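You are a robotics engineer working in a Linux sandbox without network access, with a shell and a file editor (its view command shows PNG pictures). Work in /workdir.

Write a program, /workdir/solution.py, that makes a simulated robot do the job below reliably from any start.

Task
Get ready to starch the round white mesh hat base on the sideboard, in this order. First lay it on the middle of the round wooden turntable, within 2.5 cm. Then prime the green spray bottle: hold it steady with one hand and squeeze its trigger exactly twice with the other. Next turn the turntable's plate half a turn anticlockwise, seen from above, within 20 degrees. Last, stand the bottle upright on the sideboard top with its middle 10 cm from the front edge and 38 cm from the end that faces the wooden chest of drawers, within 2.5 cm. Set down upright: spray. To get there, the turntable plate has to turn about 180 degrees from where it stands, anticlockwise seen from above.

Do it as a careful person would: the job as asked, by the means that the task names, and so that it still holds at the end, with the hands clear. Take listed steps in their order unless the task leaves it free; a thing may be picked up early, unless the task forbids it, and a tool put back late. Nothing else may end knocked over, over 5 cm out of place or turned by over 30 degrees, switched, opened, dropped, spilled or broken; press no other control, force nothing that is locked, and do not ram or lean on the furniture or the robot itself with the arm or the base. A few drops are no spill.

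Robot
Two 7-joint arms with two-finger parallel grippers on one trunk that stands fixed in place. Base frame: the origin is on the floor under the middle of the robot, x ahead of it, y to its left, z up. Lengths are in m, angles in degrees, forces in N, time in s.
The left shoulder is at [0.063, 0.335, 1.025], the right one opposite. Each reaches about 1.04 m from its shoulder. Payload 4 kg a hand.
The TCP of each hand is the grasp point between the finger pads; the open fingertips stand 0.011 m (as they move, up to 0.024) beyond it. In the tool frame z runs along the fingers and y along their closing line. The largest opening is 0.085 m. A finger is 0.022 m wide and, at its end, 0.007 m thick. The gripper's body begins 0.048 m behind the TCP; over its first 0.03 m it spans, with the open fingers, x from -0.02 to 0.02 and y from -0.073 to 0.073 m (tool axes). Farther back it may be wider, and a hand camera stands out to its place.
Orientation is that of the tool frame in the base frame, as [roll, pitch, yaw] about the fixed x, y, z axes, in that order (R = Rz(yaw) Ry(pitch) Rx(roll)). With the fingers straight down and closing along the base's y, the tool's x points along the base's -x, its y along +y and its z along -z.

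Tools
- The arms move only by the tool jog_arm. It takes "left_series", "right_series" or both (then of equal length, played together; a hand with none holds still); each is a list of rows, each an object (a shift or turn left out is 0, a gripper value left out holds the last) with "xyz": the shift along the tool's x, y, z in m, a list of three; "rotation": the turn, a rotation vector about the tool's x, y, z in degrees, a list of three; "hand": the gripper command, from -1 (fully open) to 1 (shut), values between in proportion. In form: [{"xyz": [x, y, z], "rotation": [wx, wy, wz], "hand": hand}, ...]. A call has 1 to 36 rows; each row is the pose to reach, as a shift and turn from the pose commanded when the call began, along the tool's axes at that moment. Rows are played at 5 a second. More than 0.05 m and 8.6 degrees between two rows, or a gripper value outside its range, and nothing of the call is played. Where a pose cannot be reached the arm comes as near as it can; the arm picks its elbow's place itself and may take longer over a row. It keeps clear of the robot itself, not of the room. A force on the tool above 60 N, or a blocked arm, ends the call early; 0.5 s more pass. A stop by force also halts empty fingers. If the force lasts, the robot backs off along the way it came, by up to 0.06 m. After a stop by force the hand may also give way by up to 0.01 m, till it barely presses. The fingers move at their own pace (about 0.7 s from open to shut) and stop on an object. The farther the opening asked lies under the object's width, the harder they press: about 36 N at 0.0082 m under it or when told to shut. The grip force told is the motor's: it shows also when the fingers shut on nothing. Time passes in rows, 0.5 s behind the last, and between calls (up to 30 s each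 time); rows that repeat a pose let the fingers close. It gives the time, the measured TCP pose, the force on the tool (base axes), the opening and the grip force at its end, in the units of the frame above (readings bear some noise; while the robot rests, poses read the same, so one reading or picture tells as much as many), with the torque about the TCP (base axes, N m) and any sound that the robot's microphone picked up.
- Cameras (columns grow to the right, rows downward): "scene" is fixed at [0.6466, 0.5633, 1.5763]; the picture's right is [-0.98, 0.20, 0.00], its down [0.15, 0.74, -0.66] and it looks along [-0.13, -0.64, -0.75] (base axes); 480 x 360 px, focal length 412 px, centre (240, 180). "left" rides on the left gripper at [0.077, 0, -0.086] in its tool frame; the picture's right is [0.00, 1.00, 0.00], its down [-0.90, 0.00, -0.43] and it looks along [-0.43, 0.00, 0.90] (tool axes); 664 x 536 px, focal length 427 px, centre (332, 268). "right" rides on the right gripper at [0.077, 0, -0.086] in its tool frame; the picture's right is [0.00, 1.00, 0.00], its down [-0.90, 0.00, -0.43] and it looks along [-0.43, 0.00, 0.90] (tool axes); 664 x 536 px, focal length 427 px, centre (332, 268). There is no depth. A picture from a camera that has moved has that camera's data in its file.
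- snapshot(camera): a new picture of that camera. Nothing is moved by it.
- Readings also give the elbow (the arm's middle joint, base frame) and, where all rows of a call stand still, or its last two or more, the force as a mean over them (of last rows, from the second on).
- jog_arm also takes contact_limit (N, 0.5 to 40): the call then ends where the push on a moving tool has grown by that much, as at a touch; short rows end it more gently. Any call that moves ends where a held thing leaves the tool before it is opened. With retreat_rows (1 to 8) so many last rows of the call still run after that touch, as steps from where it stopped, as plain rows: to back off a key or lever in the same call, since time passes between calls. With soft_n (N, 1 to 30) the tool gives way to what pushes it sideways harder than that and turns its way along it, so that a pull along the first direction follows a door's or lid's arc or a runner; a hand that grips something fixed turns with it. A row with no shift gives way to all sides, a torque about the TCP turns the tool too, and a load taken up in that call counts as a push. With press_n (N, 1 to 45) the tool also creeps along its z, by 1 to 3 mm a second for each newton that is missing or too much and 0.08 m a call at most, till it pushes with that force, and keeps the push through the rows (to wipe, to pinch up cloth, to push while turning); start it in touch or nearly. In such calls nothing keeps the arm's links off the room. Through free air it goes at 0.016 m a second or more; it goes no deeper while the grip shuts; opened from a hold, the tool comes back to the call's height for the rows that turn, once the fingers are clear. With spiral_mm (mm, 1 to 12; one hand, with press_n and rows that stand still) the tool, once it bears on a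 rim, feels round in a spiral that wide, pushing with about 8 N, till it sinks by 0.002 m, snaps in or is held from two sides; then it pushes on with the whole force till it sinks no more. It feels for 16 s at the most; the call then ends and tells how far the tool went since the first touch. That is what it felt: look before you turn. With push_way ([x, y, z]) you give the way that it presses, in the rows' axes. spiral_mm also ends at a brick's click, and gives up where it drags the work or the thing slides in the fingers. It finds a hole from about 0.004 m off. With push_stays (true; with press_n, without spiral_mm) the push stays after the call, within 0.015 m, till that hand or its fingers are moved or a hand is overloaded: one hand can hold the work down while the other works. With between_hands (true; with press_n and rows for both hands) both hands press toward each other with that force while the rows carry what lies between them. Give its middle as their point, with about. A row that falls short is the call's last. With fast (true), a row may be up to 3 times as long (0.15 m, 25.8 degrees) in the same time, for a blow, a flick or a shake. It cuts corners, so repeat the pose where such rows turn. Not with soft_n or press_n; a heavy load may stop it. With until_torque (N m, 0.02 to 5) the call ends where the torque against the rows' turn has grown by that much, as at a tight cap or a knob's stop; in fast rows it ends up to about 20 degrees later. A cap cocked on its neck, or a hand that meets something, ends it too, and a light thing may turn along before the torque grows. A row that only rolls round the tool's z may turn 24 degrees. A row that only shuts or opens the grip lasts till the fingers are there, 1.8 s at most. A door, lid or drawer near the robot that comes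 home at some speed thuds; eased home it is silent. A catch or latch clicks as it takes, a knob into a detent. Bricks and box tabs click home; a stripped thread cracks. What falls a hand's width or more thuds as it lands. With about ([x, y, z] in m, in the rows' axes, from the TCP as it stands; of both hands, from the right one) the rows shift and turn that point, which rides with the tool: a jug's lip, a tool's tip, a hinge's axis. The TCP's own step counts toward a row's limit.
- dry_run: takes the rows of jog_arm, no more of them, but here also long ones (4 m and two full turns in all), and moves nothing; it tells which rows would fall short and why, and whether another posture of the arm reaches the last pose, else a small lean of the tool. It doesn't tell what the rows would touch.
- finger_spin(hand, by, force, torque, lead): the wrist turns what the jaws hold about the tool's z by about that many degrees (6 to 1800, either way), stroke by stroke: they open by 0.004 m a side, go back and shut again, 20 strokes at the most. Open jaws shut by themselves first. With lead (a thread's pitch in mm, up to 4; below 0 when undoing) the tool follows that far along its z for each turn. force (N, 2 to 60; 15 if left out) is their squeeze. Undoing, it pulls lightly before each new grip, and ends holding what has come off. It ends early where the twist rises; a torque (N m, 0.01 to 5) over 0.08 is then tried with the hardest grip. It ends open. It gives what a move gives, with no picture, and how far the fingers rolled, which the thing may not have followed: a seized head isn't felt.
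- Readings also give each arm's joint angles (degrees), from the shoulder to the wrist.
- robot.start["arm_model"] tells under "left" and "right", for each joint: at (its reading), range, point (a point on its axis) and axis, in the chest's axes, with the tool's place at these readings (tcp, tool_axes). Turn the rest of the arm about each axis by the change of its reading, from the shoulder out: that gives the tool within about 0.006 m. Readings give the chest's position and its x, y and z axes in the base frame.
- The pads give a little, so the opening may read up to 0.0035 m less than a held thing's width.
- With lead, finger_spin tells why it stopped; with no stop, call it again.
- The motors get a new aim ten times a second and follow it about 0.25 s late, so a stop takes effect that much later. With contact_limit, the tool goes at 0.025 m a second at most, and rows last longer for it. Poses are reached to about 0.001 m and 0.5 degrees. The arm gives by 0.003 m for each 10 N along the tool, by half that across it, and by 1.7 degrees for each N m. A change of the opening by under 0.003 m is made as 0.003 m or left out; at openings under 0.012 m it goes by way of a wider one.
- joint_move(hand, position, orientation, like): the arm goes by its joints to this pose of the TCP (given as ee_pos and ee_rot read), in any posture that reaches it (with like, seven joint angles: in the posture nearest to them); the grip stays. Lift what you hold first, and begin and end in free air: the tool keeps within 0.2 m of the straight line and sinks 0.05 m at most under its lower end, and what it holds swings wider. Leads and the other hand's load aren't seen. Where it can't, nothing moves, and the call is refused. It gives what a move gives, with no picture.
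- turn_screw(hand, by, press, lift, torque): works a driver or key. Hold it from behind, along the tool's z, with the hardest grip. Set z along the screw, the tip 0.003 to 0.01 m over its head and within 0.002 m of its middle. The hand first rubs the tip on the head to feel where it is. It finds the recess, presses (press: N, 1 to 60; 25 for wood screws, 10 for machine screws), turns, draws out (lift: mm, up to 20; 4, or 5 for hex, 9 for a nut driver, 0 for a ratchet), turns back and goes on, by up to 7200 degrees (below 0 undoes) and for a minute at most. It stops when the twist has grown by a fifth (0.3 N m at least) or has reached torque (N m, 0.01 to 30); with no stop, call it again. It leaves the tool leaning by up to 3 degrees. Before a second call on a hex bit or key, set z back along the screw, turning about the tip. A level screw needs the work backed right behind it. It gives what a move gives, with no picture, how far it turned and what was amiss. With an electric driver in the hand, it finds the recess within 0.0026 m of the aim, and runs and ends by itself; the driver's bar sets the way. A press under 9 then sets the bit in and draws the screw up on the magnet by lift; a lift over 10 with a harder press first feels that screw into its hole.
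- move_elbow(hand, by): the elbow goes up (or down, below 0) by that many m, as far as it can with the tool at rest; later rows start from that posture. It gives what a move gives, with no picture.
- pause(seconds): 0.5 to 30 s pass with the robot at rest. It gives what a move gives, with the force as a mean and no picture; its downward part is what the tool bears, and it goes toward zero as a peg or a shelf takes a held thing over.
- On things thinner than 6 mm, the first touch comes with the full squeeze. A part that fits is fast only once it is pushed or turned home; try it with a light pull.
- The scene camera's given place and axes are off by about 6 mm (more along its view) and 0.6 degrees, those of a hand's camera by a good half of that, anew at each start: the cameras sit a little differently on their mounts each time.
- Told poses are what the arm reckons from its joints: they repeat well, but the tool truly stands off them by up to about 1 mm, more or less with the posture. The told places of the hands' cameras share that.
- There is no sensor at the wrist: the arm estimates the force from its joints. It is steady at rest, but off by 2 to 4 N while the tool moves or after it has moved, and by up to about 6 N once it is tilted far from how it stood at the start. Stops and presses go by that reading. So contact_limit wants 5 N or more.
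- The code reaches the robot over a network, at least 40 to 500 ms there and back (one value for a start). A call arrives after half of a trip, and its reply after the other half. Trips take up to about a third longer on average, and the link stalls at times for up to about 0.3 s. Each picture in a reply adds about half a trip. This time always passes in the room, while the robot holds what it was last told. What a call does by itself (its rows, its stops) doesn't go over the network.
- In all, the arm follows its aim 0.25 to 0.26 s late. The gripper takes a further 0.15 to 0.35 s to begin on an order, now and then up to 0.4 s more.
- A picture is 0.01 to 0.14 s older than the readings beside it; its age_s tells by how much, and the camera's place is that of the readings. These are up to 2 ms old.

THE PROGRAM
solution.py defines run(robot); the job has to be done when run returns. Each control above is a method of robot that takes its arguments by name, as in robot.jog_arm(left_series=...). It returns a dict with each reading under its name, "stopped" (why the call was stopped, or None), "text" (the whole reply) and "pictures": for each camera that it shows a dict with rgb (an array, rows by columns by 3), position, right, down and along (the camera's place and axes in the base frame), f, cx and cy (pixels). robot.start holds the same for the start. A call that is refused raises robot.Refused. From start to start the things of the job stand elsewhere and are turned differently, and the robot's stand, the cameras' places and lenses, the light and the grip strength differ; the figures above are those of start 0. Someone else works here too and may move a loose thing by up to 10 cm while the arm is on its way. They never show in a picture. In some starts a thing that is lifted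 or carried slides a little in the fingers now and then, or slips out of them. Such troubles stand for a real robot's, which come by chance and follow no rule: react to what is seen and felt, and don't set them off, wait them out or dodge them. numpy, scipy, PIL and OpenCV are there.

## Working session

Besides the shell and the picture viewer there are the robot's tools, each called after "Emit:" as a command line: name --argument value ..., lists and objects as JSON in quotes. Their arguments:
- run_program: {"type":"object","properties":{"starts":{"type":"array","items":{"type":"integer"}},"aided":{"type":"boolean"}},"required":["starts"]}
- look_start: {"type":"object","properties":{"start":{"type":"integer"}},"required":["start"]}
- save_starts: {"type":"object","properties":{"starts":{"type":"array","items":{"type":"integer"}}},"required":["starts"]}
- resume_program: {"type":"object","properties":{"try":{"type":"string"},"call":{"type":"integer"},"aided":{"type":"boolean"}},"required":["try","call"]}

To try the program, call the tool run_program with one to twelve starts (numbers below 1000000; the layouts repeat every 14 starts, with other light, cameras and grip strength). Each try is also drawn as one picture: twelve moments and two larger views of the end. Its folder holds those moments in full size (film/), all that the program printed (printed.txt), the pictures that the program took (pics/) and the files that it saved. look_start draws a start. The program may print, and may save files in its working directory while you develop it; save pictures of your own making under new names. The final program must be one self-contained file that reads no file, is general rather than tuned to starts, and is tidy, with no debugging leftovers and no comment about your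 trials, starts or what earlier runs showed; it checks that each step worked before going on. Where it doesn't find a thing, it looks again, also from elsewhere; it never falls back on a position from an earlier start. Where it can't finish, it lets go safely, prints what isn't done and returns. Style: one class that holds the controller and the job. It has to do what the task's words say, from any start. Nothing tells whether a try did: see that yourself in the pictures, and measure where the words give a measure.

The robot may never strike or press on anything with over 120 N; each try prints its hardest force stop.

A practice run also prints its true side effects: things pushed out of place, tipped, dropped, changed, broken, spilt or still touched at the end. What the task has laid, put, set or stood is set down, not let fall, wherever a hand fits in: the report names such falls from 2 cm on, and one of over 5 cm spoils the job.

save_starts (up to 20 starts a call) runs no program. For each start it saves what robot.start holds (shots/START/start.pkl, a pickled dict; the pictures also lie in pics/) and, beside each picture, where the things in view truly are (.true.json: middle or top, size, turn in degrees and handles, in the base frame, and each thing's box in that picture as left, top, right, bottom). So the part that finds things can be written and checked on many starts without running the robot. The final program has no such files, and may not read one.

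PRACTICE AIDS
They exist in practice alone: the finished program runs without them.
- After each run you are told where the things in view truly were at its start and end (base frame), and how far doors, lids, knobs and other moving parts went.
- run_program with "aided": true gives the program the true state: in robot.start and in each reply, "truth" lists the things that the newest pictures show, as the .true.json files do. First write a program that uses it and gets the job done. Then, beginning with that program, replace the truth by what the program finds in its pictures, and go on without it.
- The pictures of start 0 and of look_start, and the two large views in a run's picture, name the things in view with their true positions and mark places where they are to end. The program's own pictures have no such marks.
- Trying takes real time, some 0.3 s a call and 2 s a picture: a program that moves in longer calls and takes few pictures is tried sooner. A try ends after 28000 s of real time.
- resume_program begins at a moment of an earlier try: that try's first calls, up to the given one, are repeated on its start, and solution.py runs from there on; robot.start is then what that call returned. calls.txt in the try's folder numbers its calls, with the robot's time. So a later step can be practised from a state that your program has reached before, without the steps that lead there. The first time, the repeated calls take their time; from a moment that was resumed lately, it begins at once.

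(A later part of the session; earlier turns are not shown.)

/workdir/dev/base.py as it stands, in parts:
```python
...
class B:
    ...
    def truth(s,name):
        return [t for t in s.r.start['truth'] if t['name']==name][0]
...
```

Emit:
run_program --starts '[200,201,202,203,204,205,206,207,208,209,210,211]' --aided true

```text
start 200: the program ran to its end; ended at 211 s after 111 calls; force stops 0; side effects: none; picture: runs/019_start200/film.png
truly, at the start (base frame, m): buckram hat base middle [0.589, 0.024, 0.814], turned 177.0 degrees; turntable top [0.7, 0.19, 0.834], turned -90.0 degrees; starch spray middle [0.881, -0.147, 0.912], turned 0.0 degrees; spray starch bottle trigger middle [0.851, -0.147, 0.98], turned to -0.0 degrees (shut 0.0, open 20.0); turntable plate middle [0.699, 0.19, 0.827], turned to 0.0 degrees (shut 0.0, open 360.0); sideboard top top [0.738, -0.35, 0.8], turned -90.0 degrees; timer dial middle [0.62, -0.2, 0.848], turned to 0.0 degrees (shut 0.0, open 355.0); kitchen timer middle [0.62, -0.2, 0.817], turned -90.0 degrees; hook pot middle [0.62, 0.54, 0.999], turned -90.0 degrees
truly, at the end (base frame, m): buckram hat base middle [0.706, 0.194, 0.848], turned -7.0 degrees; turntable top [0.7, 0.19, 0.834], turned 87.0 degrees; starch spray middle [0.622, -0.035, 0.912], turned 0.0 degrees; spray starch bottle trigger middle [0.591, -0.035, 0.98], turned to -0.0 degrees (shut 0.0, open 20.0); turntable plate middle [0.701, 0.19, 0.827], turned to 176.7 degrees (shut 0.0, open 360.0); sideboard top top [0.738, -0.35, 0.8], turned -90.0 degrees; timer dial middle [0.62, -0.2, 0.848], turned to 0.0 degrees (shut 0.0, open 355.0); kitchen timer middle [0.62, -0.2, 0.817], turned -90.0 degrees; wooden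 jar lid middle [0.892, -0.03, 0.967], turned -90.0 degrees
truly, parts that move: spray starch bottle trigger turns from 0 (shut) to 20 (open) degrees: -0 at the start, -0 to 20 on the way, -0 at the end; turntable plate turns from 0 (shut) to 360 (open) degrees: 0 at the start, 0 to 176.7 on the way, 176.7 at the end; timer dial turns from 0 (shut) to 355 (open) degrees: 0 at the start, 0 to 0 on the way, 0 at the end; top sideboard drawer slides from 0 (shut) to 308 (open) mm: 0 at the start, 0 to 0 on the way, 0 at the end; left sideboard door turns from 0 (shut) to 108 (open) degrees: 0 at the start, 0 to 0 on the way, 0 at the end
The job is done.

start 201: the program ran to its end; ended at 231 s after 114 calls; force stops 0; side effects: none; picture: runs/019_start201/film.png
truly, at the start (base frame, m): buckram hat base middle [0.582, -0.036, 0.814], turned 105.0 degrees; turntable top [0.7, 0.14, 0.834], turned -90.0 degrees; starch spray middle [0.888, -0.295, 0.912], turned 0.0 degrees; spray starch bottle trigger middle [0.858, -0.295, 0.98], turned to -0.0 degrees (shut 0.0, open 20.0); turntable plate middle [0.699, 0.14, 0.827], turned to 0.0 degrees (shut 0.0, open 360.0); sideboard top top [0.738, -0.4, 0.8], turned -90.0 degrees; timer dial middle [0.62, -0.25, 0.848], turned to 0.0 degrees (shut 0.0, open 355.0); kitchen timer middle [0.62, -0.25, 0.817], turned -90.0 degrees
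truly, at the end (base frame, m): buckram hat base middle [0.699, 0.14, 0.848], turned -62.0 degrees; turntable top [0.7, 0.14, 0.834], turned 89.0 degrees; starch spray middle [0.624, -0.08, 0.912], turned 0.0 degrees; spray starch bottle trigger middle [0.593, -0.08, 0.98], turned to -0.0 degrees (shut 0.0, open 20.0); turntable plate middle [0.701, 0.14, 0.827], turned to 179.2 degrees (shut 0.0, open 360.0); sideboard top top [0.738, -0.4, 0.8], turned -90.0 degrees; wooden jar lid middle [0.84, -0.123, 0.967], turned -90.0 degrees; timer dial middle [0.62, -0.25, 0.848], turned to 0.0 degrees (shut 0.0, open 355.0); kitchen timer middle [0.62, -0.25, 0.817], turned -90.0 degrees; notions jar middle [0.84, -0.123, 0.882], turned -90.0 degrees
truly, parts that move: spray starch bottle trigger turns from 0 (shut) to 20 (open) degrees: -0 at the start, -0 to 20 on the way, -0 at the end; turntable plate turns from 0 (shut) to 360 (open) degrees: 0 at the start, 0 to 179.2 on the way, 179.2 at the end; timer dial turns from 0 (shut) to 355 (open) degrees: 0 at the start, 0 to 0 on the way, 0 at the end; top sideboard drawer slides from 0 (shut) to 308 (open) mm: 0 at the start, 0 to 0 on the way, 0 at the end; left sideboard door turns from 0 (shut) to 108 (open) degrees: 0 at the start, 0 to 0 on the way, 0 at the end
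The job is done.

start 202: the program ran to its end; ended at 373 s after 201 calls; force stops 0; side effects: none; picture: runs/019_start202/film.png
truly, at the start (base frame, m): buckram hat base middle [0.593, -0.049, 0.814], turned -172.0 degrees; turntable top [0.7, 0.14, 0.834], turned -90.0 degrees; starch spray middle [0.718, -0.24, 0.912], turned 0.0 degrees; spray starch bottle trigger middle [0.688, -0.24, 0.98], turned to -0.0 degrees (shut 0.0, open 20.0); turntable plate middle [0.699, 0.14, 0.827], turned to 0.0 degrees (shut 0.0, open 360.0); timer dial middle [0.62, -0.25, 0.848], turned to 0.0 degrees (shut 0.0, open 355.0); kitchen timer middle [0.62, -0.25, 0.817], turned -90.0 degrees; hook pot middle [0.62, 0.49, 0.999], turned -90.0 degrees; wooden jar lid middle [0.84, -0.109, 0.967], turned -90.0 degrees
truly, at the end (base frame, m): buckram hat base middle [0.704, 0.142, 0.848], turned -162.0 degrees; turntable top [0.7, 0.14, 0.834], turned -90.0 degrees; starch spray middle [0.631, -0.13, 0.912], turned 4.0 degrees; spray starch bottle trigger middle [0.6, -0.131, 0.98], turned to -0.0 degrees (shut 0.0, open 20.0); turntable plate middle [0.699, 0.14, 0.827], turned to -0.0 degrees (shut 0.0, open 360.0); sideboard top top [0.738, -0.4, 0.8], turned -90.0 degrees; wooden jar lid middle [0.84, -0.109, 0.967], turned -90.0 degrees; timer dial middle [0.62, -0.25, 0.848], turned to 0.0 degrees (shut 0.0, open 355.0); kitchen timer middle [0.62, -0.25, 0.817], turned -90.0 degrees; notions jar middle [0.84, -0.109, 0.882], turned -90.0 degrees
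truly, parts that move: spray starch bottle trigger turns from 0 (shut) to 20 (open) degrees: -0 at the start, -0 to -0 on the way, -0 at the end; turntable plate turns from 0 (shut) to 360 (open) degrees: 0 at the start, 0 to 0 on the way, -0 at the end; timer dial turns from 0 (shut) to 355 (open) degrees: 0 at the start, 0 to 0 on the way, 0 at the end; top sideboard drawer slides from 0 (shut) to 308 (open) mm: 0 at the start, 0 to 0 on the way, 0 at the end
Stopped: the trigger was squeezed 0 times. Not done: priming the bottle; turning the plate; standing the bottle at its place; leaving everything as asked.

start 203: the program ran to its end; ended at 223 s after 98 calls; force stops 0; side effects: none; picture: runs/019_start203/film.png
truly, at the start (base frame, m): buckram hat base middle [0.68, -0.087, 0.814], turned 2.0 degrees; turntable top [0.7, 0.19, 0.834], turned -90.0 degrees; starch spray middle [0.839, -0.219, 0.912], turned 0.0 degrees; spray starch bottle trigger middle [0.809, -0.219, 0.98], turned to -0.0 degrees (shut 0.0, open 20.0); turntable plate middle [0.699, 0.19, 0.827], turned to 0.0 degrees (shut 0.0, open 360.0); sideboard top top [0.738, -0.35, 0.8], turned -90.0 degrees; hook pot middle [0.62, 0.54, 0.999], turned -90.0 degrees; timer dial middle [0.62, -0.2, 0.848], turned to 0.0 degrees (shut 0.0, open 355.0)
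truly, at the end (base frame, m): buckram hat base middle [0.706, 0.188, 0.848], turned 162.0 degrees; turntable top [0.7, 0.19, 0.834], turned 89.0 degrees; starch spray middle [0.62, -0.025, 0.912], turned 0.0 degrees; spray starch bottle trigger middle [0.589, -0.025, 0.98], turned to -0.0 degrees (shut 0.0, open 20.0); turntable plate middle [0.701, 0.19, 0.827], turned to 179.4 degrees (shut 0.0, open 360.0); sideboard top top [0.738, -0.35, 0.8], turned -90.0 degrees; wooden jar lid middle [0.809, -0.03, 0.967], turned -90.0 degrees; timer dial middle [0.62, -0.2, 0.848], turned to 0.0 degrees (shut 0.0, open 355.0); kitchen timer middle [0.62, -0.2, 0.817], turned -90.0 degrees; notions jar middle [0.809, -0.03, 0.882], turned -90.0 degrees
truly, parts that move: spray starch bottle trigger turns from 0 (shut) to 20 (open) degrees: -0 at the start, -0 to 20 on the way, -0 at the end; turntable plate turns from 0 (shut) to 360 (open) degrees: 0 at the start, 0 to 179.4 on the way, 179.4 at the end; timer dial turns from 0 (shut) to 355 (open) degrees: 0 at the start, 0 to 0 on the way, 0 at the end; top sideboard drawer slides from 0 (shut) to 308 (open) mm: 0 at the start, 0 to 0 on the way, 0 at the end
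The job is done.

start 204: the program ran to its end; ended at 187 s after 97 calls; force stops 0; side effects: none; picture: runs/019_start204/film.png
truly, at the start (base frame, m): buckram hat base middle [0.645, -0.11, 0.814], turned -11.0 degrees; turntable top [0.75, 0.14, 0.834], turned -90.0 degrees; starch spray middle [0.887, -0.254, 0.912], turned 0.0 degrees; spray starch bottle trigger middle [0.857, -0.254, 0.98], turned to -0.0 degrees (shut 0.0, open 20.0); turntable plate middle [0.749, 0.14, 0.827], turned to 0.0 degrees (shut 0.0, open 360.0); sideboard top top [0.788, -0.4, 0.8], turned -90.0 degrees; timer dial middle [0.67, -0.25, 0.848], turned to 0.0 degrees (shut 0.0, open 355.0); kitchen timer middle [0.67, -0.25, 0.817], turned -90.0 degrees
truly, at the end (base frame, m): buckram hat base middle [0.748, 0.141, 0.848], turned -163.0 degrees; turntable top [0.75, 0.14, 0.834], turned 89.0 degrees; starch spray middle [0.676, -0.085, 0.912], turned 0.0 degrees; spray starch bottle trigger middle [0.646, -0.085, 0.98], turned to -0.0 degrees (shut 0.0, open 20.0); turntable plate middle [0.751, 0.14, 0.827], turned to 179.2 degrees (shut 0.0, open 360.0); sideboard top top [0.788, -0.4, 0.8], turned -90.0 degrees; wooden jar lid middle [0.838, -0.08, 0.967], turned -90.0 degrees; timer dial middle [0.67, -0.25, 0.848], turned to 0.0 degrees (shut 0.0, open 355.0); kitchen timer middle [0.67, -0.25, 0.817], turned -90.0 degrees; notions jar middle [0.838, -0.08, 0.882], turned -90.0 degrees
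truly, parts that move: spray starch bottle trigger turns from 0 (shut) to 20 (open) degrees: -0 at the start, -0 to 20 on the way, -0 at the end; turntable plate turns from 0 (shut) to 360 (open) degrees: 0 at the start, 0 to 179.2 on the way, 179.2 at the end; timer dial turns from 0 (shut) to 355 (open) degrees: 0 at the start, 0 to 0 on the way, 0 at the end; top sideboard drawer slides from 0 (shut) to 308 (open) mm: 0 at the start, 0 to 0 on the way, 0 at the end; left sideboard door turns from 0 (shut) to 108 (open) degrees: 0 at the start, 0 to 0 on the way, 0 at the end
The job is done.

start 205: the program ran to its end; ended at 173 s after 95 calls; force stops 0; side effects: none; picture: runs/019_start205/film.png
truly, at the start (base frame, m): buckram hat base middle [0.674, -0.006, 0.814], turned -103.0 degrees; turntable top [0.7, 0.19, 0.834], turned -90.0 degrees; starch spray middle [0.856, -0.164, 0.912], turned 0.0 degrees; spray starch bottle trigger middle [0.826, -0.164, 0.98], turned to -0.0 degrees (shut 0.0, open 20.0); turntable plate middle [0.699, 0.19, 0.827], turned to 0.0 degrees (shut 0.0, open 360.0); sideboard top top [0.738, -0.35, 0.8], turned -90.0 degrees; timer dial middle [0.62, -0.2, 0.848], turned to 0.0 degrees (shut 0.0, open 355.0); kitchen timer middle [0.62, -0.2, 0.817], turned -90.0 degrees; hook pot middle [0.62, 0.54, 0.999], turned -90.0 degrees
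truly, at the end (base frame, m): buckram hat base middle [0.704, 0.185, 0.848], turned 60.0 degrees; turntable top [0.7, 0.19, 0.834], turned 93.0 degrees; starch spray middle [0.627, -0.027, 0.912], turned 0.0 degrees; spray starch bottle trigger middle [0.596, -0.027, 0.98], turned to -0.0 degrees (shut 0.0, open 20.0); turntable plate middle [0.701, 0.19, 0.827], turned to 183.1 degrees (shut 0.0, open 360.0); sideboard top top [0.738, -0.35, 0.8], turned -90.0 degrees; timer dial middle [0.62, -0.2, 0.848], turned to 0.0 degrees (shut 0.0, open 355.0); wooden jar lid middle [0.84, 0.011, 0.967], turned -90.0 degrees; kitchen timer middle [0.62, -0.2, 0.817], turned -90.0 degrees; notions jar middle [0.84, 0.011, 0.882], turned -90.0 degrees
truly, parts that move: spray starch bottle trigger turns from 0 (shut) to 20 (open) degrees: -0 at the start, -0 to 20 on the way, -0 at the end; turntable plate turns from 0 (shut) to 360 (open) degrees: 0 at the start, -1.5 to 183.1 on the way, 183.1 at the end; timer dial turns from 0 (shut) to 355 (open) degrees: 0 at the start, 0 to 0 on the way, 0 at the end; top sideboard drawer slides from 0 (shut) to 308 (open) mm: 0 at the start, 0 to 0 on the way, 0 at the end
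The job is done.

start 206: the program ran to its end; ended at 228 s after 98 calls; force stops 0; side effects: none; picture: runs/019_start206/film.png
truly, at the start (base frame, m): buckram hat base middle [0.652, 0.048, 0.814], turned -92.0 degrees; turntable top [0.65, 0.24, 0.834], turned -90.0 degrees; starch spray middle [0.837, -0.02, 0.912], turned 0.0 degrees; spray starch bottle trigger middle [0.806, -0.02, 0.98], turned to -0.0 degrees (shut 0.0, open 20.0); turntable plate middle [0.649, 0.24, 0.827], turned to 0.0 degrees (shut 0.0, open 360.0); timer dial middle [0.57, -0.15, 0.848], turned to 0.0 degrees (shut 0.0, open 355.0); kitchen timer middle [0.57, -0.15, 0.817], turned -90.0 degrees; wooden jar lid middle [0.79, 0.08, 0.967], turned -90.0 degrees
truly, at the end (base frame, m): buckram hat base middle [0.646, 0.239, 0.848], turned 59.0 degrees; turntable top [0.65, 0.24, 0.834], turned 90.0 degrees; starch spray middle [0.573, 0.017, 0.912], turned 0.0 degrees; spray starch bottle trigger middle [0.543, 0.017, 0.98], turned to -0.0 degrees (shut 0.0, open 20.0); turntable plate middle [0.651, 0.24, 0.827], turned to 180.1 degrees (shut 0.0, open 360.0); sideboard top top [0.688, -0.3, 0.8], turned -90.0 degrees; wooden jar lid middle [0.79, 0.08, 0.967], turned -90.0 degrees; timer dial middle [0.57, -0.15, 0.848], turned to 0.0 degrees (shut 0.0, open 355.0); kitchen timer middle [0.57, -0.15, 0.817], turned -90.0 degrees; notions jar middle [0.79, 0.08, 0.882], turned -90.0 degrees; hook pot middle [0.57, 0.59, 0.999], turned -90.0 degrees; iron plug middle [0.887, -0.37, 1.0], turned -90.0 degrees
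truly, parts that move: spray starch bottle trigger turns from 0 (shut) to 20 (open) degrees: -0 at the start, -0 to 20 on the way, -0 at the end; turntable plate turns from 0 (shut) to 360 (open) degrees: 0 at the start, 0 to 180.1 on the way, 180.1 at the end; timer dial turns from 0 (shut) to 355 (open) degrees: 0 at the start, 0 to 0 on the way, 0 at the end; left sideboard door turns from 0 (shut) to 108 (open) degrees: 0 at the start, 0 to 0 on the way, 0 at the end; top right chest drawer slides from 0 (shut) to 343 (open) mm: 0 at the start, 0 to 0 on the way, 0 at the end
The job is done.

start 207: the program ran to its end; ended at 210 s after 96 calls; force stops 0; side effects: none; picture: runs/019_start207/film.png
truly, at the start (base frame, m): buckram hat base middle [0.648, -0.051, 0.814], turned 162.0 degrees; turntable top [0.7, 0.14, 0.834], turned -90.0 degrees; starch spray middle [0.857, -0.276, 0.912], turned 0.0 degrees; spray starch bottle trigger middle [0.827, -0.276, 0.98], turned to -0.0 degrees (shut 0.0, open 20.0); turntable plate middle [0.699, 0.14, 0.827], turned to 0.0 degrees (shut 0.0, open 360.0); sideboard top top [0.738, -0.4, 0.8], turned -90.0 degrees; timer dial middle [0.62, -0.25, 0.848], turned to 0.0 degrees (shut 0.0, open 355.0); kitchen timer middle [0.62, -0.25, 0.817], turned -90.0 degrees; crochet hook middle [0.631, 0.483, 1.017], turned 5.0 degrees; hook pot middle [0.62, 0.49, 0.999], turned -90.0 degrees; crochet hook middle [0.63, 0.499, 1.017], turned 5.0 degrees
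truly, at the end (base frame, m): buckram hat base middle [0.7, 0.139, 0.848], turned -36.0 degrees; turntable top [0.7, 0.14, 0.834], turned 92.0 degrees; starch spray middle [0.625, -0.076, 0.912], turned 0.0 degrees; spray starch bottle trigger middle [0.595, -0.076, 0.98], turned to -0.0 degrees (shut 0.0, open 20.0); turntable plate middle [0.701, 0.14, 0.827], turned to 182.2 degrees (shut 0.0, open 360.0); sideboard top top [0.738, -0.4, 0.8], turned -90.0 degrees; crochet hook middle [0.631, 0.483, 1.017], turned 5.0 degrees; crochet hook middle [0.63, 0.499, 1.017], turned 5.0 degrees; hook pot middle [0.62, 0.49, 0.999], turned -90.0 degrees; wooden jar lid middle [0.84, -0.111, 0.967], turned -90.0 degrees; timer dial middle [0.62, -0.25, 0.848], turned to 0.0 degrees (shut 0.0, open 355.0); kitchen timer middle [0.62, -0.25, 0.817], turned -90.0 degrees; notions jar middle [0.84, -0.111, 0.882], turned -90.0 degrees; desk lamp plug middle [0.937, 0.48, 1.12], turned -90.0 degrees
truly, parts that move: spray starch bottle trigger turns from 0 (shut) to 20 (open) degrees: -0 at the start, -0 to 20 on the way, -0 at the end; turntable plate turns from 0 (shut) to 360 (open) degrees: 0 at the start, 0 to 182.2 on the way, 182.2 at the end; timer dial turns from 0 (shut) to 355 (open) degrees: 0 at the start, 0 to 0 on the way, 0 at the end; top sideboard drawer slides from 0 (shut) to 308 (open) mm: 0 at the start, 0 to 0 on the way, 0 at the end; top right chest drawer slides from 0 (shut) to 343 (open) mm: 0 at the start, 0 to 0 on the way, 0 at the end
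The job is done.

start 208: the program ran to its end; ended at 245 s after 107 calls; force stops 0; side effects: none; picture: runs/019_start208/film.png
truly, at the start (base frame, m): buckram hat base middle [0.717, -0.038, 0.814], turned 5.0 degrees; turntable top [0.7, 0.14, 0.834], turned -90.0 degrees; starch spray middle [0.841, -0.301, 0.912], turned 0.0 degrees; spray starch bottle trigger middle [0.811, -0.301, 0.98], turned to -0.0 degrees (shut 0.0, open 20.0); turntable plate middle [0.699, 0.14, 0.827], turned to 0.0 degrees (shut 0.0, open 360.0); sideboard top top [0.738, -0.4, 0.8], turned -90.0 degrees; timer dial middle [0.62, -0.25, 0.848], turned to 0.0 degrees (shut 0.0, open 355.0); kitchen timer middle [0.62, -0.25, 0.817], turned -90.0 degrees; hook pot middle [0.62, 0.49, 0.999], turned -90.0 degrees
truly, at the end (base frame, m): buckram hat base middle [0.701, 0.139, 0.848], turned 158.0 degrees; turntable top [0.7, 0.14, 0.834], turned 93.0 degrees; starch spray middle [0.626, -0.077, 0.912], turned 0.0 degrees; spray starch bottle trigger middle [0.595, -0.077, 0.98], turned to -0.0 degrees (shut 0.0, open 20.0); turntable plate middle [0.701, 0.14, 0.827], turned to 183.3 degrees (shut 0.0, open 360.0); sideboard top top [0.738, -0.4, 0.8], turned -90.0 degrees; timer dial middle [0.62, -0.25, 0.848], turned to 0.0 degrees (shut 0.0, open 355.0); wooden jar lid middle [0.883, -0.08, 0.967], turned -90.0 degrees; kitchen timer middle [0.62, -0.25, 0.817], turned -90.0 degrees
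truly, parts that move: spray starch bottle trigger turns from 0 (shut) to 20 (open) degrees: -0 at the start, -0 to 20 on the way, -0 at the end; turntable plate turns from 0 (shut) to 360 (open) degrees: 0 at the start, 0 to 183.3 on the way, 183.3 at the end; timer dial turns from 0 (shut) to 355 (open) degrees: 0 at the start, 0 to 0 on the way, 0 at the end; top sideboard drawer slides from 0 (shut) to 308 (open) mm: 0 at the start, 0 to 0 on the way, 0 at the end
The job is done.

start 209: the program ran to its end; ended at 179 s after 92 calls; force stops 0; side effects: none; picture: runs/019_start209/film.png
truly, at the start (base frame, m): buckram hat base middle [0.643, -0.056, 0.814], turned -89.0 degrees; turntable top [0.75, 0.14, 0.834], turned -90.0 degrees; starch spray middle [0.731, -0.163, 0.912], turned 0.0 degrees; spray starch bottle trigger middle [0.7, -0.163, 0.98], turned to -0.0 degrees (shut 0.0, open 20.0); turntable plate middle [0.749, 0.14, 0.827], turned to 0.0 degrees (shut 0.0, open 360.0); timer dial middle [0.67, -0.25, 0.848], turned to 0.0 degrees (shut 0.0, open 355.0); kitchen timer middle [0.67, -0.25, 0.817], turned -90.0 degrees
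truly, at the end (base frame, m): buckram hat base middle [0.751, 0.144, 0.848], turned 107.0 degrees; turntable top [0.75, 0.14, 0.834], turned 88.0 degrees; starch spray middle [0.675, -0.086, 0.912], turned 1.0 degrees; spray starch bottle trigger middle [0.645, -0.086, 0.98], turned to -0.0 degrees (shut 0.0, open 20.0); turntable plate middle [0.751, 0.14, 0.827], turned to 177.5 degrees (shut 0.0, open 360.0); sideboard top top [0.788, -0.4, 0.8], turned -90.0 degrees; timer dial middle [0.67, -0.25, 0.848], turned to 0.0 degrees (shut 0.0, open 355.0); wooden jar lid middle [0.89, -0.037, 0.967], turned -90.0 degrees; kitchen timer middle [0.67, -0.25, 0.817], turned -90.0 degrees
truly, parts that move: spray starch bottle trigger turns from 0 (shut) to 20 (open) degrees: -0 at the start, -0 to 20 on the way, -0 at the end; turntable plate turns from 0 (shut) to 360 (open) degrees: 0 at the start, 0 to 177.5 on the way, 177.5 at the end; timer dial turns from 0 (shut) to 355 (open) degrees: 0 at the start, 0 to 0 on the way, 0 at the end; top sideboard drawer slides from 0 (shut) to 308 (open) mm: 0 at the start, 0 to 0 on the way, 0 at the end; left sideboard door turns from 0 (shut) to 108 (open) degrees: 0 at the start, 0 to 0 on the way, 0 at the end
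The job is done.

start 210: the program ran to its end; ended at 239 s after 134 calls; force stops 0; side effects: none; picture: runs/019_start210/film.png
truly, at the start (base frame, m): buckram hat base middle [0.626, 0.004, 0.814], turned 175.0 degrees; turntable top [0.75, 0.19, 0.834], turned -90.0 degrees; starch spray middle [0.793, -0.246, 0.912], turned 0.0 degrees; spray starch bottle trigger middle [0.763, -0.246, 0.98], turned to -0.0 degrees (shut 0.0, open 20.0); turntable plate middle [0.749, 0.19, 0.827], turned to 0.0 degrees (shut 0.0, open 360.0); sideboard top top [0.788, -0.35, 0.8], turned -90.0 degrees; timer dial middle [0.67, -0.2, 0.848], turned to 0.0 degrees (shut 0.0, open 355.0); kitchen timer middle [0.67, -0.2, 0.817], turned -90.0 degrees; wooden jar lid middle [0.849, -0.03, 0.967], turned -90.0 degrees
truly, at the end (base frame, m): buckram hat base middle [0.749, 0.19, 0.848], turned 44.0 degrees; turntable top [0.75, 0.19, 0.834], turned 91.0 degrees; starch spray middle [0.678, -0.031, 0.912], turned 0.0 degrees; spray starch bottle trigger middle [0.648, -0.031, 0.98], turned to -0.0 degrees (shut 0.0, open 20.0); turntable plate middle [0.751, 0.19, 0.827], turned to 181.0 degrees (shut 0.0, open 360.0); sideboard top top [0.788, -0.35, 0.8], turned -90.0 degrees; wooden jar lid middle [0.849, -0.03, 0.967], turned -90.0 degrees; timer dial middle [0.67, -0.2, 0.848], turned to 0.0 degrees (shut 0.0, open 355.0); hook pot middle [0.67, 0.54, 0.999], turned -90.0 degrees; kitchen timer middle [0.67, -0.2, 0.817], turned -90.0 degrees; notions jar middle [0.849, -0.03, 0.882], turned -90.0 degrees
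truly, parts that move: spray starch bottle trigger turns from 0 (shut) to 20 (open) degrees: -0 at the start, -0 to 20 on the way, -0 at the end; turntable plate turns from 0 (shut) to 360 (open) degrees: 0 at the start, 0 to 181 on the way, 181 at the end; timer dial turns from 0 (shut) to 355 (open) degrees: 0 at the start, 0 to 0 on the way, 0 at the end; top sideboard drawer slides from 0 (shut) to 308 (open) mm: 0 at the start, 0 to 0 on the way, 0 at the end; left sideboard door turns from 0 (shut) to 108 (open) degrees: 0 at the start, 0 to 0 on the way, 0 at the end
The job is done.

start 211: the program ran to its end; ended at 186 s after 98 calls; force stops 0; side effects: none; picture: runs/019_start211/film.png
truly, at the start (base frame, m): buckram hat base middle [0.585, -0.141, 0.814], turned -87.0 degrees; turntable top [0.7, 0.14, 0.834], turned -90.0 degrees; starch spray middle [0.899, -0.194, 0.912], turned 0.0 degrees; spray starch bottle trigger middle [0.869, -0.194, 0.98], turned to -0.0 degrees (shut 0.0, open 20.0); turntable plate middle [0.699, 0.14, 0.827], turned to 0.0 degrees (shut 0.0, open 360.0); sideboard top top [0.738, -0.4, 0.8], turned -90.0 degrees; timer dial middle [0.62, -0.25, 0.848], turned to 0.0 degrees (shut 0.0, open 355.0); hook pot middle [0.62, 0.49, 0.999], turned -90.0 degrees; kitchen timer middle [0.62, -0.25, 0.817], turned -90.0 degrees
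truly, at the end (base frame, m): buckram hat base middle [0.696, 0.137, 0.848], turned 134.0 degrees; turntable top [0.7, 0.14, 0.834], turned 91.0 degrees; starch spray middle [0.623, -0.081, 0.912], turned 1.0 degrees; spray starch bottle trigger middle [0.592, -0.081, 0.98], turned to -0.0 degrees (shut 0.0, open 20.0); turntable plate middle [0.701, 0.14, 0.827], turned to 180.5 degrees (shut 0.0, open 360.0); sideboard top top [0.738, -0.4, 0.8], turned -90.0 degrees; hook pot middle [0.62, 0.49, 0.999], turned -90.0 degrees; timer dial middle [0.62, -0.25, 0.848], turned to 0.0 degrees (shut 0.0, open 355.0); wooden jar lid middle [0.882, -0.08, 0.967], turned -90.0 degrees; kitchen timer middle [0.62, -0.25, 0.817], turned -90.0 degrees; desk lamp plug middle [0.937, 0.48, 1.12], turned -90.0 degrees; notions jar middle [0.882, -0.08, 0.882], turned -90.0 degrees
truly, parts that move: spray starch bottle trigger turns from 0 (shut) to 20 (open) degrees: -0 at the start, -0 to 20 on the way, -0 at the end; turntable plate turns from 0 (shut) to 360 (open) degrees: 0 at the start, 0 to 180.5 on the way, 180.5 at the end; timer dial turns from 0 (shut) to 355 (open) degrees: 0 at the start, 0 to 0 on the way, 0 at the end; top sideboard drawer slides from 0 (shut) to 308 (open) mm: 0 at the start, 0 to 0 on the way, 0 at the end; left sideboard door turns from 0 (shut) to 108 (open) degrees: 0 at the start, 0 to 0 on the way, 0 at the end; top right chest drawer slides from 0 (shut) to 343 (open) mm: 0 at the start, 0 to 0 on the way, 0 at the end
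The job is done.
```

```bash
cd /workdir; python3 dev/sm.py runs/019_*; cat dev/lg.sh; grep -v "find_disc" runs/019_start202/log.txt | cut -c1-230 | sed -n 55,135p
```

```text
019_start200 hat 7 plate 176.7 bottle [-8 -5] tilt 0 clicks ['click', 'click'] l:q7/15 r:q6/34 F8 n(hat 1 take 1 carry 2 knob 1 views 4) mesh ['1.04'] ['17:find_hat', '17:reach_hat']
019_start201 hat 1 plate 179.2 bottle [-6  0] tilt 0 clicks ['click', 'click'] l:q7/10 r:q6/22 F9 n(hat 1 take 1 carry 2 knob 1 views 4) mesh ['1.02'] ['18:find_hat', '18:reach_hat']
019_start202 hat 4 plate -0.0 bottle [  1 -50] tilt 0 clicks [] l:q7/14 r:q6/30 F8 n(hat 1 take 6 carry 1 knob 0 views 8) mesh ['1.02'] ['55:reach_trigger', '81:reach_trigger', '107:reach_trigger', '133:reach_trigger', '160:reach_trigger', '186:reach_trigger']
019_start203 hat 6 plate 179.4 bottle [-10   5] tilt 0 clicks ['click', 'click'] l:q7/15 r:q6/35 F9 n(hat 1 take 1 carry 2 knob 1 views 3) mesh ['1.03'] []
019_start204 hat 2 plate 179.2 bottle [-4 -5] tilt 0 clicks ['click', 'click'] l:q7/12 r:q6/26 F8 n(hat 1 take 1 carry 2 knob 1 views 3) mesh ['1.01'] []
019_start205 hat 6 plate 183.1 bottle [-3  3] tilt 0 clicks ['click', 'click'] l:q7/14 r:q6/30 F10 n(hat 1 take 1 carry 2 knob 1 views 3) mesh ['1.01'] []
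019_start206 hat 4 plate 180.1 bottle [-7 -3] tilt 0 clicks ['click', 'click'] l:q7/9 r:q6/29 F10 n(hat 1 take 1 carry 2 knob 1 views 3) mesh ['1.02'] []
019_start207 hat 1 plate 182.2 bottle [-5  4] tilt 0 clicks ['click', 'click'] l:q7/12 r:q6/33 F10 n(hat 1 take 1 carry 2 knob 1 views 3) mesh ['1.02'] []
019_start208 hat 1 plate 183.3 bottle [-4  3] tilt 0 clicks ['click', 'click'] l:q7/11 r:q4/43 F11 n(hat 1 take 1 carry 2 knob 1 views 4) mesh ['1.01'] []
019_start209 hat 4 plate 177.5 bottle [-5 -6] tilt 0 clicks ['click', 'click'] l:q7/12 r:q6/31 F8 n(hat 1 take 1 carry 2 knob 1 views 3) mesh ['1.07'] []
019_start210 hat 1 plate 181.0 bottle [-2 -1] tilt 0 clicks ['click', 'click'] l:q6/17 r:q6/29 F10 n(hat 1 take 2 carry 2 knob 1 views 5) mesh ['1.08'] ['17:find_hat', '17:reach_hat', '71:play', '71:carry_bottle']
019_start211 hat 5 plate 180.5 bottle [-7 -1] tilt 0 clicks ['click', 'click'] l:q7/11 r:q4/24 F10 n(hat 1 take 1 carry 2 knob 1 views 3) mesh ['1.04'] []
#!/bin/bash
# compact log: lg.sh rundir [from-regex] [to-regex]
sed -n "/${2:-.}/,/${3:-ZZZZ}/p" $1/log.txt | grep -v "find_disc\|find_knob\|find_hat\|find_board\|find_cloth" | sed 's/ y-\?[0-9.]* tNone//; s/hand out of reach, approached as far as the arm can/OOR/g; s/ (1 is at the shoulder)//g' | cut -c1-${W:-230}
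[34 61s] play -> True l [0.5806, 0.2202, 1.2003] F[0.0, 2.9, 1.3] g0.0852/0 q[13, 8, -5, 78, 10, 64, -19] r [0.58, -0.1198, 1.2004] F[0.5, 0.9, 0.2] g0.0852/0 q[35, 14, 7, 71, 15, 68, -31]
[34 61s] settle -> None 
[34 61s] settle -> None 
[34 61s] go_home -> None 
      pic call 35 left B[0.704, 0.142, 0.848] y-162.0 t0 S[0.718, -0.24, 0.912] y0.0 t0 P[0.7, 0.14, 0.834] y-90.0 tNone [-0.0, -0.0]
      pic call 36 right B[0.704, 0.142, 0.848] y-162.0 t0 S[0.718, -0.24, 0.912] y0.0 t0 P[0.7, 0.14, 0.834] y-90.0 tNone [-0.0, -0.0]
[37 64s] play -> True l [0.5594, 0.1194, 1.2202] F[1.6, 0.8, -0.4] g0.0852/0 q[28, 3, -11, 94, 43, 48, -59] r [0.5594, -0.2401, 1.2204] F[0.6, -1.4, -0.9] g0.0852/0 q[30, -6, 10, 102, 28, 37, -35]
      pic call 38 left B[0.704, 0.142, 0.848] y-162.0 t0 S[0.718, -0.24, 0.912] y0.0 t0 P[0.7, 0.14, 0.834] y-90.0 tNone [-0.0, -0.0]
      pic call 39 right B[0.704, 0.142, 0.848] y-162.0 t0 S[0.718, -0.24, 0.912] y0.0 t0 P[0.7, 0.14, 0.834] y-90.0 tNone [-0.0, -0.0]
[39 64s] find_knob -> -178.9 
[39 64s] find_hat -> [0.707, 0.144, 0.834] 
[39 64s] find_bottle -> [0.727, -0.239, -0.733] (0 0.756 0.399 0.7161)
[39 64s] read_views -> None board=[0.53, 0.304, 0.0] plate=[0.702, 0.142] knob=-178.9 hat=[0.707, 0.144, 0.834] bottle=[0.727, -0.239, -0.733] jar=[0.84, -0.108] timer=[0.618, -0.248] cloth_edge=-0.655
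[40 71s] play -> True l [0.5802, 0.2201, 1.2006] F[-0.5, 0.6, 1.3] g0.0852/0 q[13, 8, -4, 78, 10, 63, -19] r [0.5797, -0.1195, 1.2] F[0.0, -0.4, 0.8] g0.0852/0 q[37, 14, 9, 71, 14, 67, -31]
[40 71s] settle -> None 
[40 71s] settle -> None 
[40 71s] go_home -> None 
[40 71s] lay_hat -> None 
[40 71s] plan_priming -> [0.64, -0.131, 16.0] 
[40 71s] plan_lean -> 38 
[41 76s] play -> True l [0.6199, 0.1506, 1.1001] F[0.7, -0.1, 1.1] g0.0852/0 q[-27, 32, -24, 93, -66, 61, 115] r [0.6463, -0.2382, 1.1167] F[0.6, -1.5, 0.0] g0.0652/0 q[22, 14, 12, 89, 8, 40, -17]
[42 79s] settle -> None 
      pic call 43 left B[0.704, 0.142, 0.848] y-162.0 t0 S[0.718, -0.24, 0.912] y0.0 t0 P[0.7, 0.14, 0.834] y-90.0 tNone [-0.0, -0.0]
      pic call 44 right B[0.704, 0.142, 0.848] y-162.0 t0 S[0.718, -0.24, 0.912] y0.0 t0 P[0.7, 0.14, 0.834] y-90.0 tNone [-0.0, -0.0]
[44 79s] find_bottle -> [0.727, -0.239, -1.141] (0.6173 0.6)
[45 82s] play -> True r [0.7269, -0.2386, 1.0602] F[0.1, -0.8, 0.9] g0.0652/0 q[18, 26, 10, 82, 4, 35, -13]
      pic call 46 left B[0.704, 0.142, 0.848] y-162.0 t0 S[0.718, -0.24, 0.912] y0.0 t0 P[0.7, 0.14, 0.834] y-90.0 tNone [-0.0, -0.0]
[46 82s] bottle_stayed -> True 
[47 84s] play -> True r [0.7272, -0.2385, 1.0139] F[0.3, 0.2, -0.1] g0.0652/0 q[18, 29, 11, 87, 4, 27, -14]
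      pic call 48 left B[0.704, 0.142, 0.848] y-162.0 t0 S[0.718, -0.24, 0.912] y0.0 t0 P[0.7, 0.14, 0.834] y-90.0 tNone [-0.0, -0.0]
[48 84s] bottle_stayed -> True 
[49 88s] play -> True r [0.7272, -0.2387, 1.0143] F[0.0, -0.3, -0.1] g0.0240/30 q[18, 29, 11, 87, 4, 27, -14]
[49 88s] take_bottle -> True 
[49 88s] plan_bottle_way -> arr(21, 3) 
[50 89s] play -> True r [0.7273, -0.2385, 1.0242] F[1.1, -0.5, -4.6] g0.0240/30 q[18, 28, 10, 86, 4, 29, -14]
[51 94s] play -> True r [0.6408, -0.1307, 1.0243] F[-0.3, -0.8, -6.0] g0.0240/30 q[22, 20, 2, 98, 5, 24, -8]
[52 96s] play -> True r [0.6406, -0.1308, 1.0143] F[-0.5, -1.1, -4.0] g0.0240/30 q[22, 21, 2, 99, 5, 22, -8]
[52 96s] set_bottle_down -> True 
[52 96s] carry_bottle -> True 
[53 98s] play -> True l [0.5874, -0.0012, 1.0416] F[0.5, 1.4, 0.7] g0.0852/0 q[3, 42, -3, 107, -105, 74, 150]
[54 100s] play -> True l [0.598, -0.0388, 0.9612] F[0.3, 4.4, 1.3] g0.0852/0 q[6, 53, -4, 104, -110, 73, 160]
      pic call 55 left B[0.704, 0.142, 0.848] y-162.0 t0 S[0.632, -0.134, 0.913] y16.0 t0 P[0.7, 0.14, 0.834] y-90.0 tNone [-0.0, -0.0]
[55 100s] find_bottle -> [0.642, -0.15, 16.976] (0.7644)
[55 100s] reach_trigger -> None 
[56 102s] play -> True l [0.5755, 0.0375, 0.9688] F[0.3, -1.3, 0.5] g0.0852/0 q[-1, 50, -1, 110, -103, 79, 161]
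[57 104s] play -> True r [0.6406, -0.1308, 1.0143] F[-0.1, -0.3, -0.2] g0.0316/0 q[22, 21, 2, 99, 5, 22, -8]
[58 106s] play -> True r [0.6406, -0.1308, 1.0142] F[-0.2, -0.4, -0.3] g0.0644/0 q[22, 21, 2, 99, 5, 22, -8]
[59 108s] play -> True r [0.6404, -0.1317, 1.0593] F[0.3, -0.4, -0.8] g0.0648/0 q[21, 18, 2, 94, 4, 30, -7]
[60 109s] play -> True l [0.5764, 0.0375, 1.0996] F[-0.4, -0.3, 0.9] g0.0852/0 q[-2, 34, -1, 108, -99, 76, 142] r [0.6409, -0.1305, 1.1007] F[-0.3, 0.4, -1.4] g0.0648/0 q[21, 17, 1, 89, 4, 37, -6]
[62 116s] play -> True l [0.5797, 0.2199, 1.2009] F[1.3, -1.3, 0.7] g0.0852/0 q[32, 8, 18, 78, 6, 63, -16] r [0.5792, -0.1195, 1.2004] F[0.8, -1.2, -0.4] g0.0852/0 q[35, 14, 6, 71, 15, 67, -32]
[63 118s] settle -> None 
[63 118s] settle -> None 
[63 118s] go_home -> None 
      pic call 64 left B[0.704, 0.142, 0.848] y-162.0 t0 S[0.632, -0.134, 0.912] y16.0 t0 P[0.7, 0.14, 0.834] y-90.0 tNone [-0.0, -0.0]
      pic call 65 right B[0.704, 0.142, 0.848] y-162.0 t0 S[0.632, -0.134, 0.912] y16.0 t0 P[0.7, 0.14, 0.834] y-90.0 tNone [-0.0, -0.0]
[66 121s] play -> True l [0.5597, 0.1199, 1.2214] F[0.9, 1.4, 1.3] g0.0852/0 q[34, 3, -6, 93, 42, 48, -58] r [0.5598, -0.2397, 1.2199] F[0.6, -0.5, -0.2] g0.0852/0 q[29, -6, 9, 102, 28, 37, -36]
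      pic call 67 left B[0.704, 0.142, 0.848] y-162.0 t0 S[0.632, -0.134, 0.912] y16.0 t0 P[0.7, 0.14, 0.834] y-90.0 tNone [-0.0, -0.0]
      pic call 68 right B[0.704, 0.142, 0.848] y-162.0 t0 S[0.632, -0.134, 0.912] y16.0 t0 P[0.7, 0.14, 0.834] y-90.0 tNone [-0.0, -0.0]
[68 121s] find_knob -> -179.1 
[68 121s] find_hat -> [0.706, 0.144, 0.834] 
[68 121s] find_bottle -> [0.641, -0.131, 15.506] (0.3183 0.5968 0.62 0.7198)
[68 121s] read_views -> None board=[0.53, 0.304, 0.0] plate=[0.702, 0.142] knob=-179.1 hat=[0.706, 0.144, 0.834] bottle=[0.641, -0.131, 15.506] jar=[0.841, -0.108] timer=[0.618, -0.248] cloth_edge=-0.655
[69 127s] play -> True l [0.5805, 0.2203, 1.2005] F[-1.3, 0.1, 1.1] g0.0852/0 q[18, 8, 2, 78, 9, 63, -18] r [0.5799, -0.1196, 1.2001] F[0.3, -1.9, 0.4] g0.0852/0 q[34, 14, 5, 71, 16, 68, -32]
[69 127s] settle -> None 
[69 127s] settle -> None 
[69 127s] go_home -> None 
[69 127s] plan_priming -> [0.641, -0.131, 15.506] 
[69 127s] plan_lean -> 38 
[70 132s] play -> True l [0.6203, 0.15, 1.1011] F[0.0, 1.6, 1.9] g0.0852/0 q[-24, 32, -19, 93, -68, 63, 116] r [0.5638, -0.1523, 1.1161] F[0.6, -0.1, 0.2] g0.0652/0 q[24, 6, 3, 100, 5, 37, -9]
[71 134s] settle -> None 
      pic call 72 left B[0.704, 0.142, 0.848] y-162.0 t0 S[0.632, -0.134, 0.912] y16.0 t0 P[0.7, 0.14, 0.834] y-90.0 tNone [-0.0, -0.0]
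      pic call 73 right B[0.704, 0.142, 0.848] y-162.0 t0 S[0.632, -0.134, 0.912] y16.0 t0 P[0.7, 0.14, 0.834] y-90.0 tNone [-0.0, -0.0]
[73 134s] find_bottle -> [0.64, -0.131, 13.506] (0.5759 0.5457)
[74 137s] play -> True r [0.6398, -0.1308, 1.0586] F[1.6, 0.0, 0.2] g0.0652/0 q[25, 18, 4, 94, 7, 30, -12]
      pic call 75 left B[0.704, 0.142, 0.848] y-162.0 t0 S[0.632, -0.134, 0.912] y16.0 t0 P[0.7, 0.14, 0.834] y-90.0 tNone [-0.0, -0.0]
[75 137s] bottle_stayed -> True 
[76 140s] play -> True r [0.64, -0.1308, 1.0141] F[0.6, -0.2, -0.7] g0.0652/0 q[25, 21, 5, 99, 8, 22, -14]
      pic call 77 left B[0.704, 0.142, 0.848] y-162.0 t0 S[0.632, -0.134, 0.912] y16.0 t0 P[0.7, 0.14, 0.834] y-90.0 tNone [-0.0, -0.0]
[77 140s] bottle_stayed -> True 
[78 143s] play -> True r [0.6401, -0.131, 1.0146] F[0.7, -0.7, -0.7] g0.0240/29 q[25, 21, 5, 99, 8, 22, -14]
[78 143s] take_bottle -> True 
```

View /workdir/runs/019_start202/film.png

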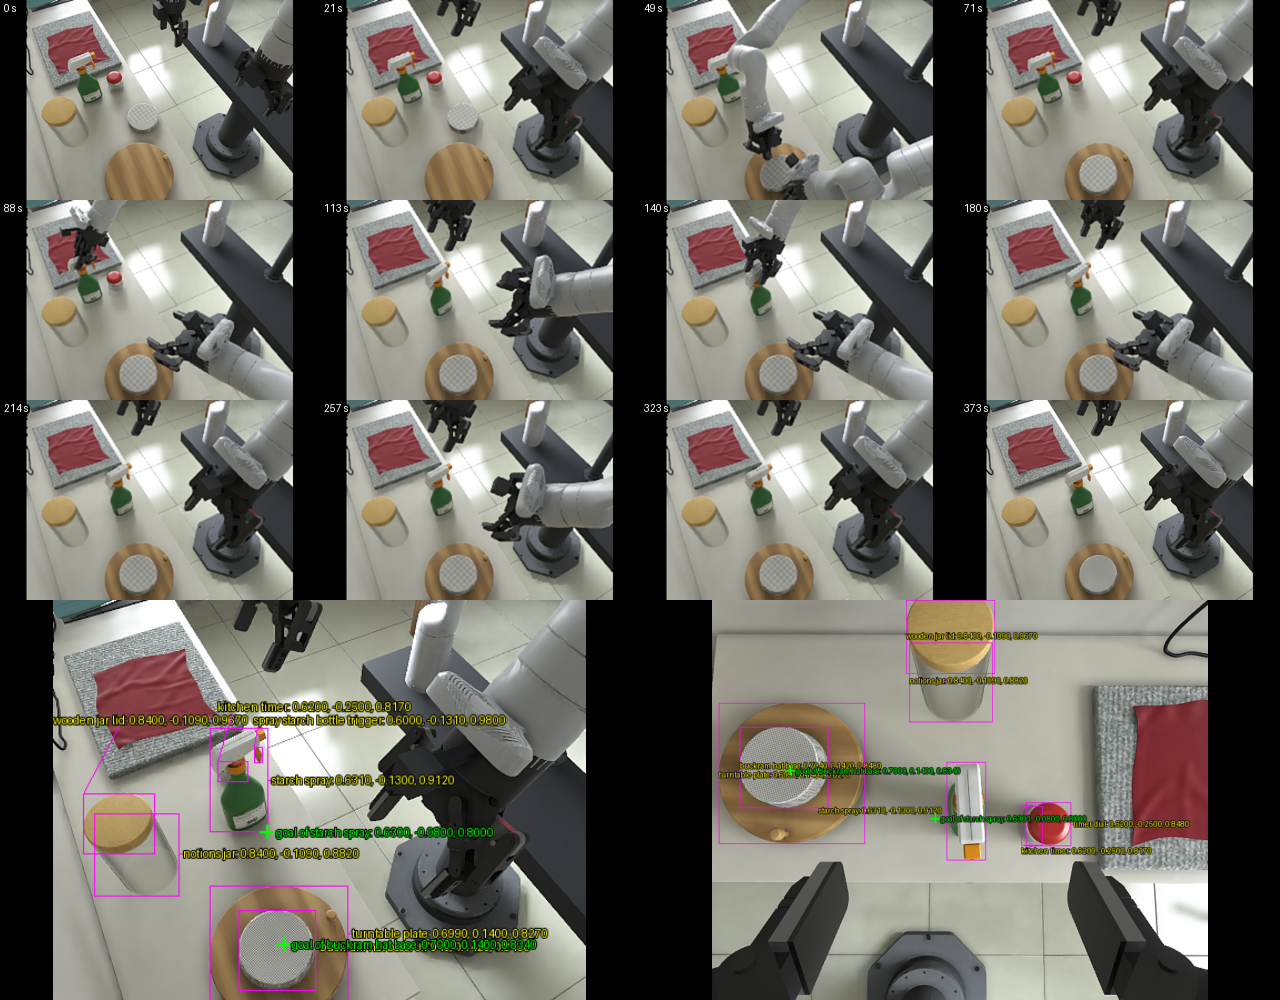

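```bash
cd /workdir; cat > dev/trg.py <<'E'
import sys,re,ast,numpy as np
for run in sys.argv[1:]:
    L=open(run+'/log.txt').read().split('\n')
    for i,l in enumerate(L):
        if re.match(r'\[\d+ \d+s\] reach_trigger',l):
            j=i
            while 'find_bottle' not in L[j]: j-=1
            m=re.search(r'-> (\[[^\]]*\]|None) ?(.*)',L[j]); k=j
            while 'pic call' not in L[k]: k-=1
            t=re.search(r'S(\[[^\]]*\]) y(\S+) t(\S+)',L[k]); c=np.array(ast.literal_eval(t[1])); yaw=np.radians(float(t[2]))
            k=j
            while not re.search(r' r \[',L[k]): k-=1
            r=np.array(ast.literal_eval(re.search(r' r (\[[^\]]*\])',L[k])[1]))
            R=np.array([[np.cos(yaw),np.sin(yaw)],[-np.sin(yaw),np.cos(yaw)]])
            if m[1]=='None': print(run,'None'); continue
            e=np.array(ast.literal_eval(m[1]))
            print(run[5:],L[j].split()[0],'est-truth(mid)',np.round(1000*R@(e[:2]-c[:2])),'tcp-truth',np.round(1000*R@(r[:2]-c[:2])),'z',c[2],'yaw %.0f/%s'%(e[2],t[2]),m[2],l.split('->')[1][:6])
E
python3 dev/trg.py runs/016_* runs/018_* runs/019_*; ls runs/019_start202/pics | head -40
```

```text
016_start1 [52 est-truth(mid) [10.  7.] tcp-truth [12.  2.] z 0.913 yaw 15/15.0 (0.7927)  [0.62
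016_start10 [53 est-truth(mid) [10.  3.] tcp-truth [7. 0.] z 0.912 yaw 9/16.0 (0.7776)  [0.58
016_start11 [51 est-truth(mid) [5. 3.] tcp-truth [4. 1.] z 0.912 yaw 17/16.0 (0.8113)  [0.63
016_start12 [55 est-truth(mid) [ 11. -13.] tcp-truth [10. -0.] z 0.913 yaw 16/16.0 (0.8137)  [0.64
016_start13 [68 est-truth(mid) [ 9. -5.] tcp-truth [ 8. -0.] z 0.913 yaw 17/16.0 (0.8082)  [0.68
016_start2 [71 est-truth(mid) [ 7. -1.] tcp-truth [9. 0.] z 0.912 yaw 13/14.0 (0.7959)  [0.59
016_start5 [71 est-truth(mid) [13.  1.] tcp-truth [ 9. -1.] z 0.913 yaw 16/16.0 (0.8048)  [0.64
016_start8 [52 est-truth(mid) [  8. -14.] tcp-truth [ 9. -0.] z 0.912 yaw 18/16.0 (0.7975)  [0.69
016_start9 [53 est-truth(mid) [  5. -11.] tcp-truth [ 8. -1.] z 0.912 yaw 15/16.0 (0.798)  [0.63
018_start14 [56 est-truth(mid) [ 6. -4.] tcp-truth [ 9. -1.] z 0.913 yaw 19/16.0 (0.8028)  [0.68
018_start17 [57 est-truth(mid) [ 6. -1.] tcp-truth [ 9. -0.] z 0.912 yaw 20/16.0 (0.8073)  [0.63
018_start18 [73 est-truth(mid) [11. -2.] tcp-truth [8. 0.] z 0.912 yaw 19/16.0 (0.809)  [0.63
018_start20 [53 est-truth(mid) [10. -2.] tcp-truth [13.  1.] z 0.912 yaw 15/16.0 (0.7804)  [0.64
018_start21 [78 est-truth(mid) [ 11. -10.] tcp-truth [10. -0.] z 0.913 yaw 16/16.0 (0.8017)  [0.64
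018_start26 [70 est-truth(mid) [ 7. -4.] tcp-truth [ 6. -1.] z 0.912 yaw 18/16.0 (0.8148)  [0.64
018_start27 [55 est-truth(mid) [  9. -14.] tcp-truth [11. -1.] z 0.913 yaw 16/16.0 (0.8022)  [0.69
018_start40 [71 est-truth(mid) [8. 3.] tcp-truth [ 6. -0.] z 0.912 yaw 18/15.0 (0.8085)  [0.63
019_start200 [71 est-truth(mid) [4. 4.] tcp-truth [6. 1.] z 0.912 yaw 10/15.0 (0.8136)  [0.63
019_start201 [74 est-truth(mid) [ 5. -5.] tcp-truth [10. -1.] z 0.913 yaw 16/16.0 (0.7923)  [0.63
019_start202 [55 est-truth(mid) [  5. -18.] tcp-truth [9. 1.] z 0.913 yaw 17/16.0 (0.7644)  None 
019_start202 [81 est-truth(mid) [  5. -17.] tcp-truth [8. 0.] z 0.912 yaw 13/13.0 (0.7668)  None 
019_start202 [107 est-truth(mid) [  6. -16.] tcp-truth [8. 0.] z 0.912 yaw 10/10.0 (0.763)  None 
019_start202 [133 est-truth(mid) [  7. -17.] tcp-truth [ 8. -0.] z 0.912 yaw 8/8.0 (0.7589)  None 
019_start202 [160 est-truth(mid) [  7. -18.] tcp-truth [9. 0.] z 0.912 yaw 4/5.0 (0.757)  None 
019_start202 [186 est-truth(mid) [  6. -16.] tcp-truth [9. 1.] z 0.912 yaw 4/4.0 (0.7607)  None 
019_start203 [58 est-truth(mid) [8. 2.] tcp-truth [10. -0.] z 0.912 yaw 15/16.0 (0.8078)  [0.63
019_start204 [57 est-truth(mid) [ 3. -6.] tcp-truth [5. 1.] z 0.913 yaw 17/16.0 (0.7935)  [0.68
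019_start205 [56 est-truth(mid) [10. -1.] tcp-truth [7. 1.] z 0.912 yaw 16/16.0 (0.7913)  [0.64
019_start206 [58 est-truth(mid) [11.  4.] tcp-truth [12.  1.] z 0.912 yaw 7/16.0 (0.7601)  [0.58
019_start207 [56 est-truth(mid) [12. -0.] tcp-truth [14.  0.] z 0.912 yaw 17/16.0 (0.8058)  [0.64
019_start208 [67 est-truth(mid) [10. -9.] tcp-truth [9. 0.] z 0.913 yaw 17/16.0 (0.8085)  [0.64
019_start209 [53 est-truth(mid) [ 5. -7.] tcp-truth [8. 0.] z 0.912 yaw 15/16.0 (0.8008)  [0.68
019_start210 [95 est-truth(mid) [  7. -12.] tcp-truth [ 6. -1.] z 0.913 yaw 15/13.0 (0.8018)  [0.69
019_start211 [58 est-truth(mid) [ 6. -4.] tcp-truth [11.  1.] z 0.914 yaw 21/16.0 (0.796)  [0.63
000_left.json
000_left.png
000_right.json
000_right.png
000_scene.json
000_scene.png
007_left.json
007_left.png
008_right.json
008_right.png
010_left.json
010_left.png
011_right.json
011_right.png
017_left.json
017_left.png
018_right.json
018_right.png
021_left.json
021_left.png
022_right.json
022_right.png
025_left.json
025_left.png
026_right.json
026_right.png
030_left.json
030_left.png
031_right.json
031_right.png
033_left.json
033_left.png
034_right.json
034_right.png
044_left.json
044_left.png
045_right.json
045_right.png
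047_left.json
047_left.png
```

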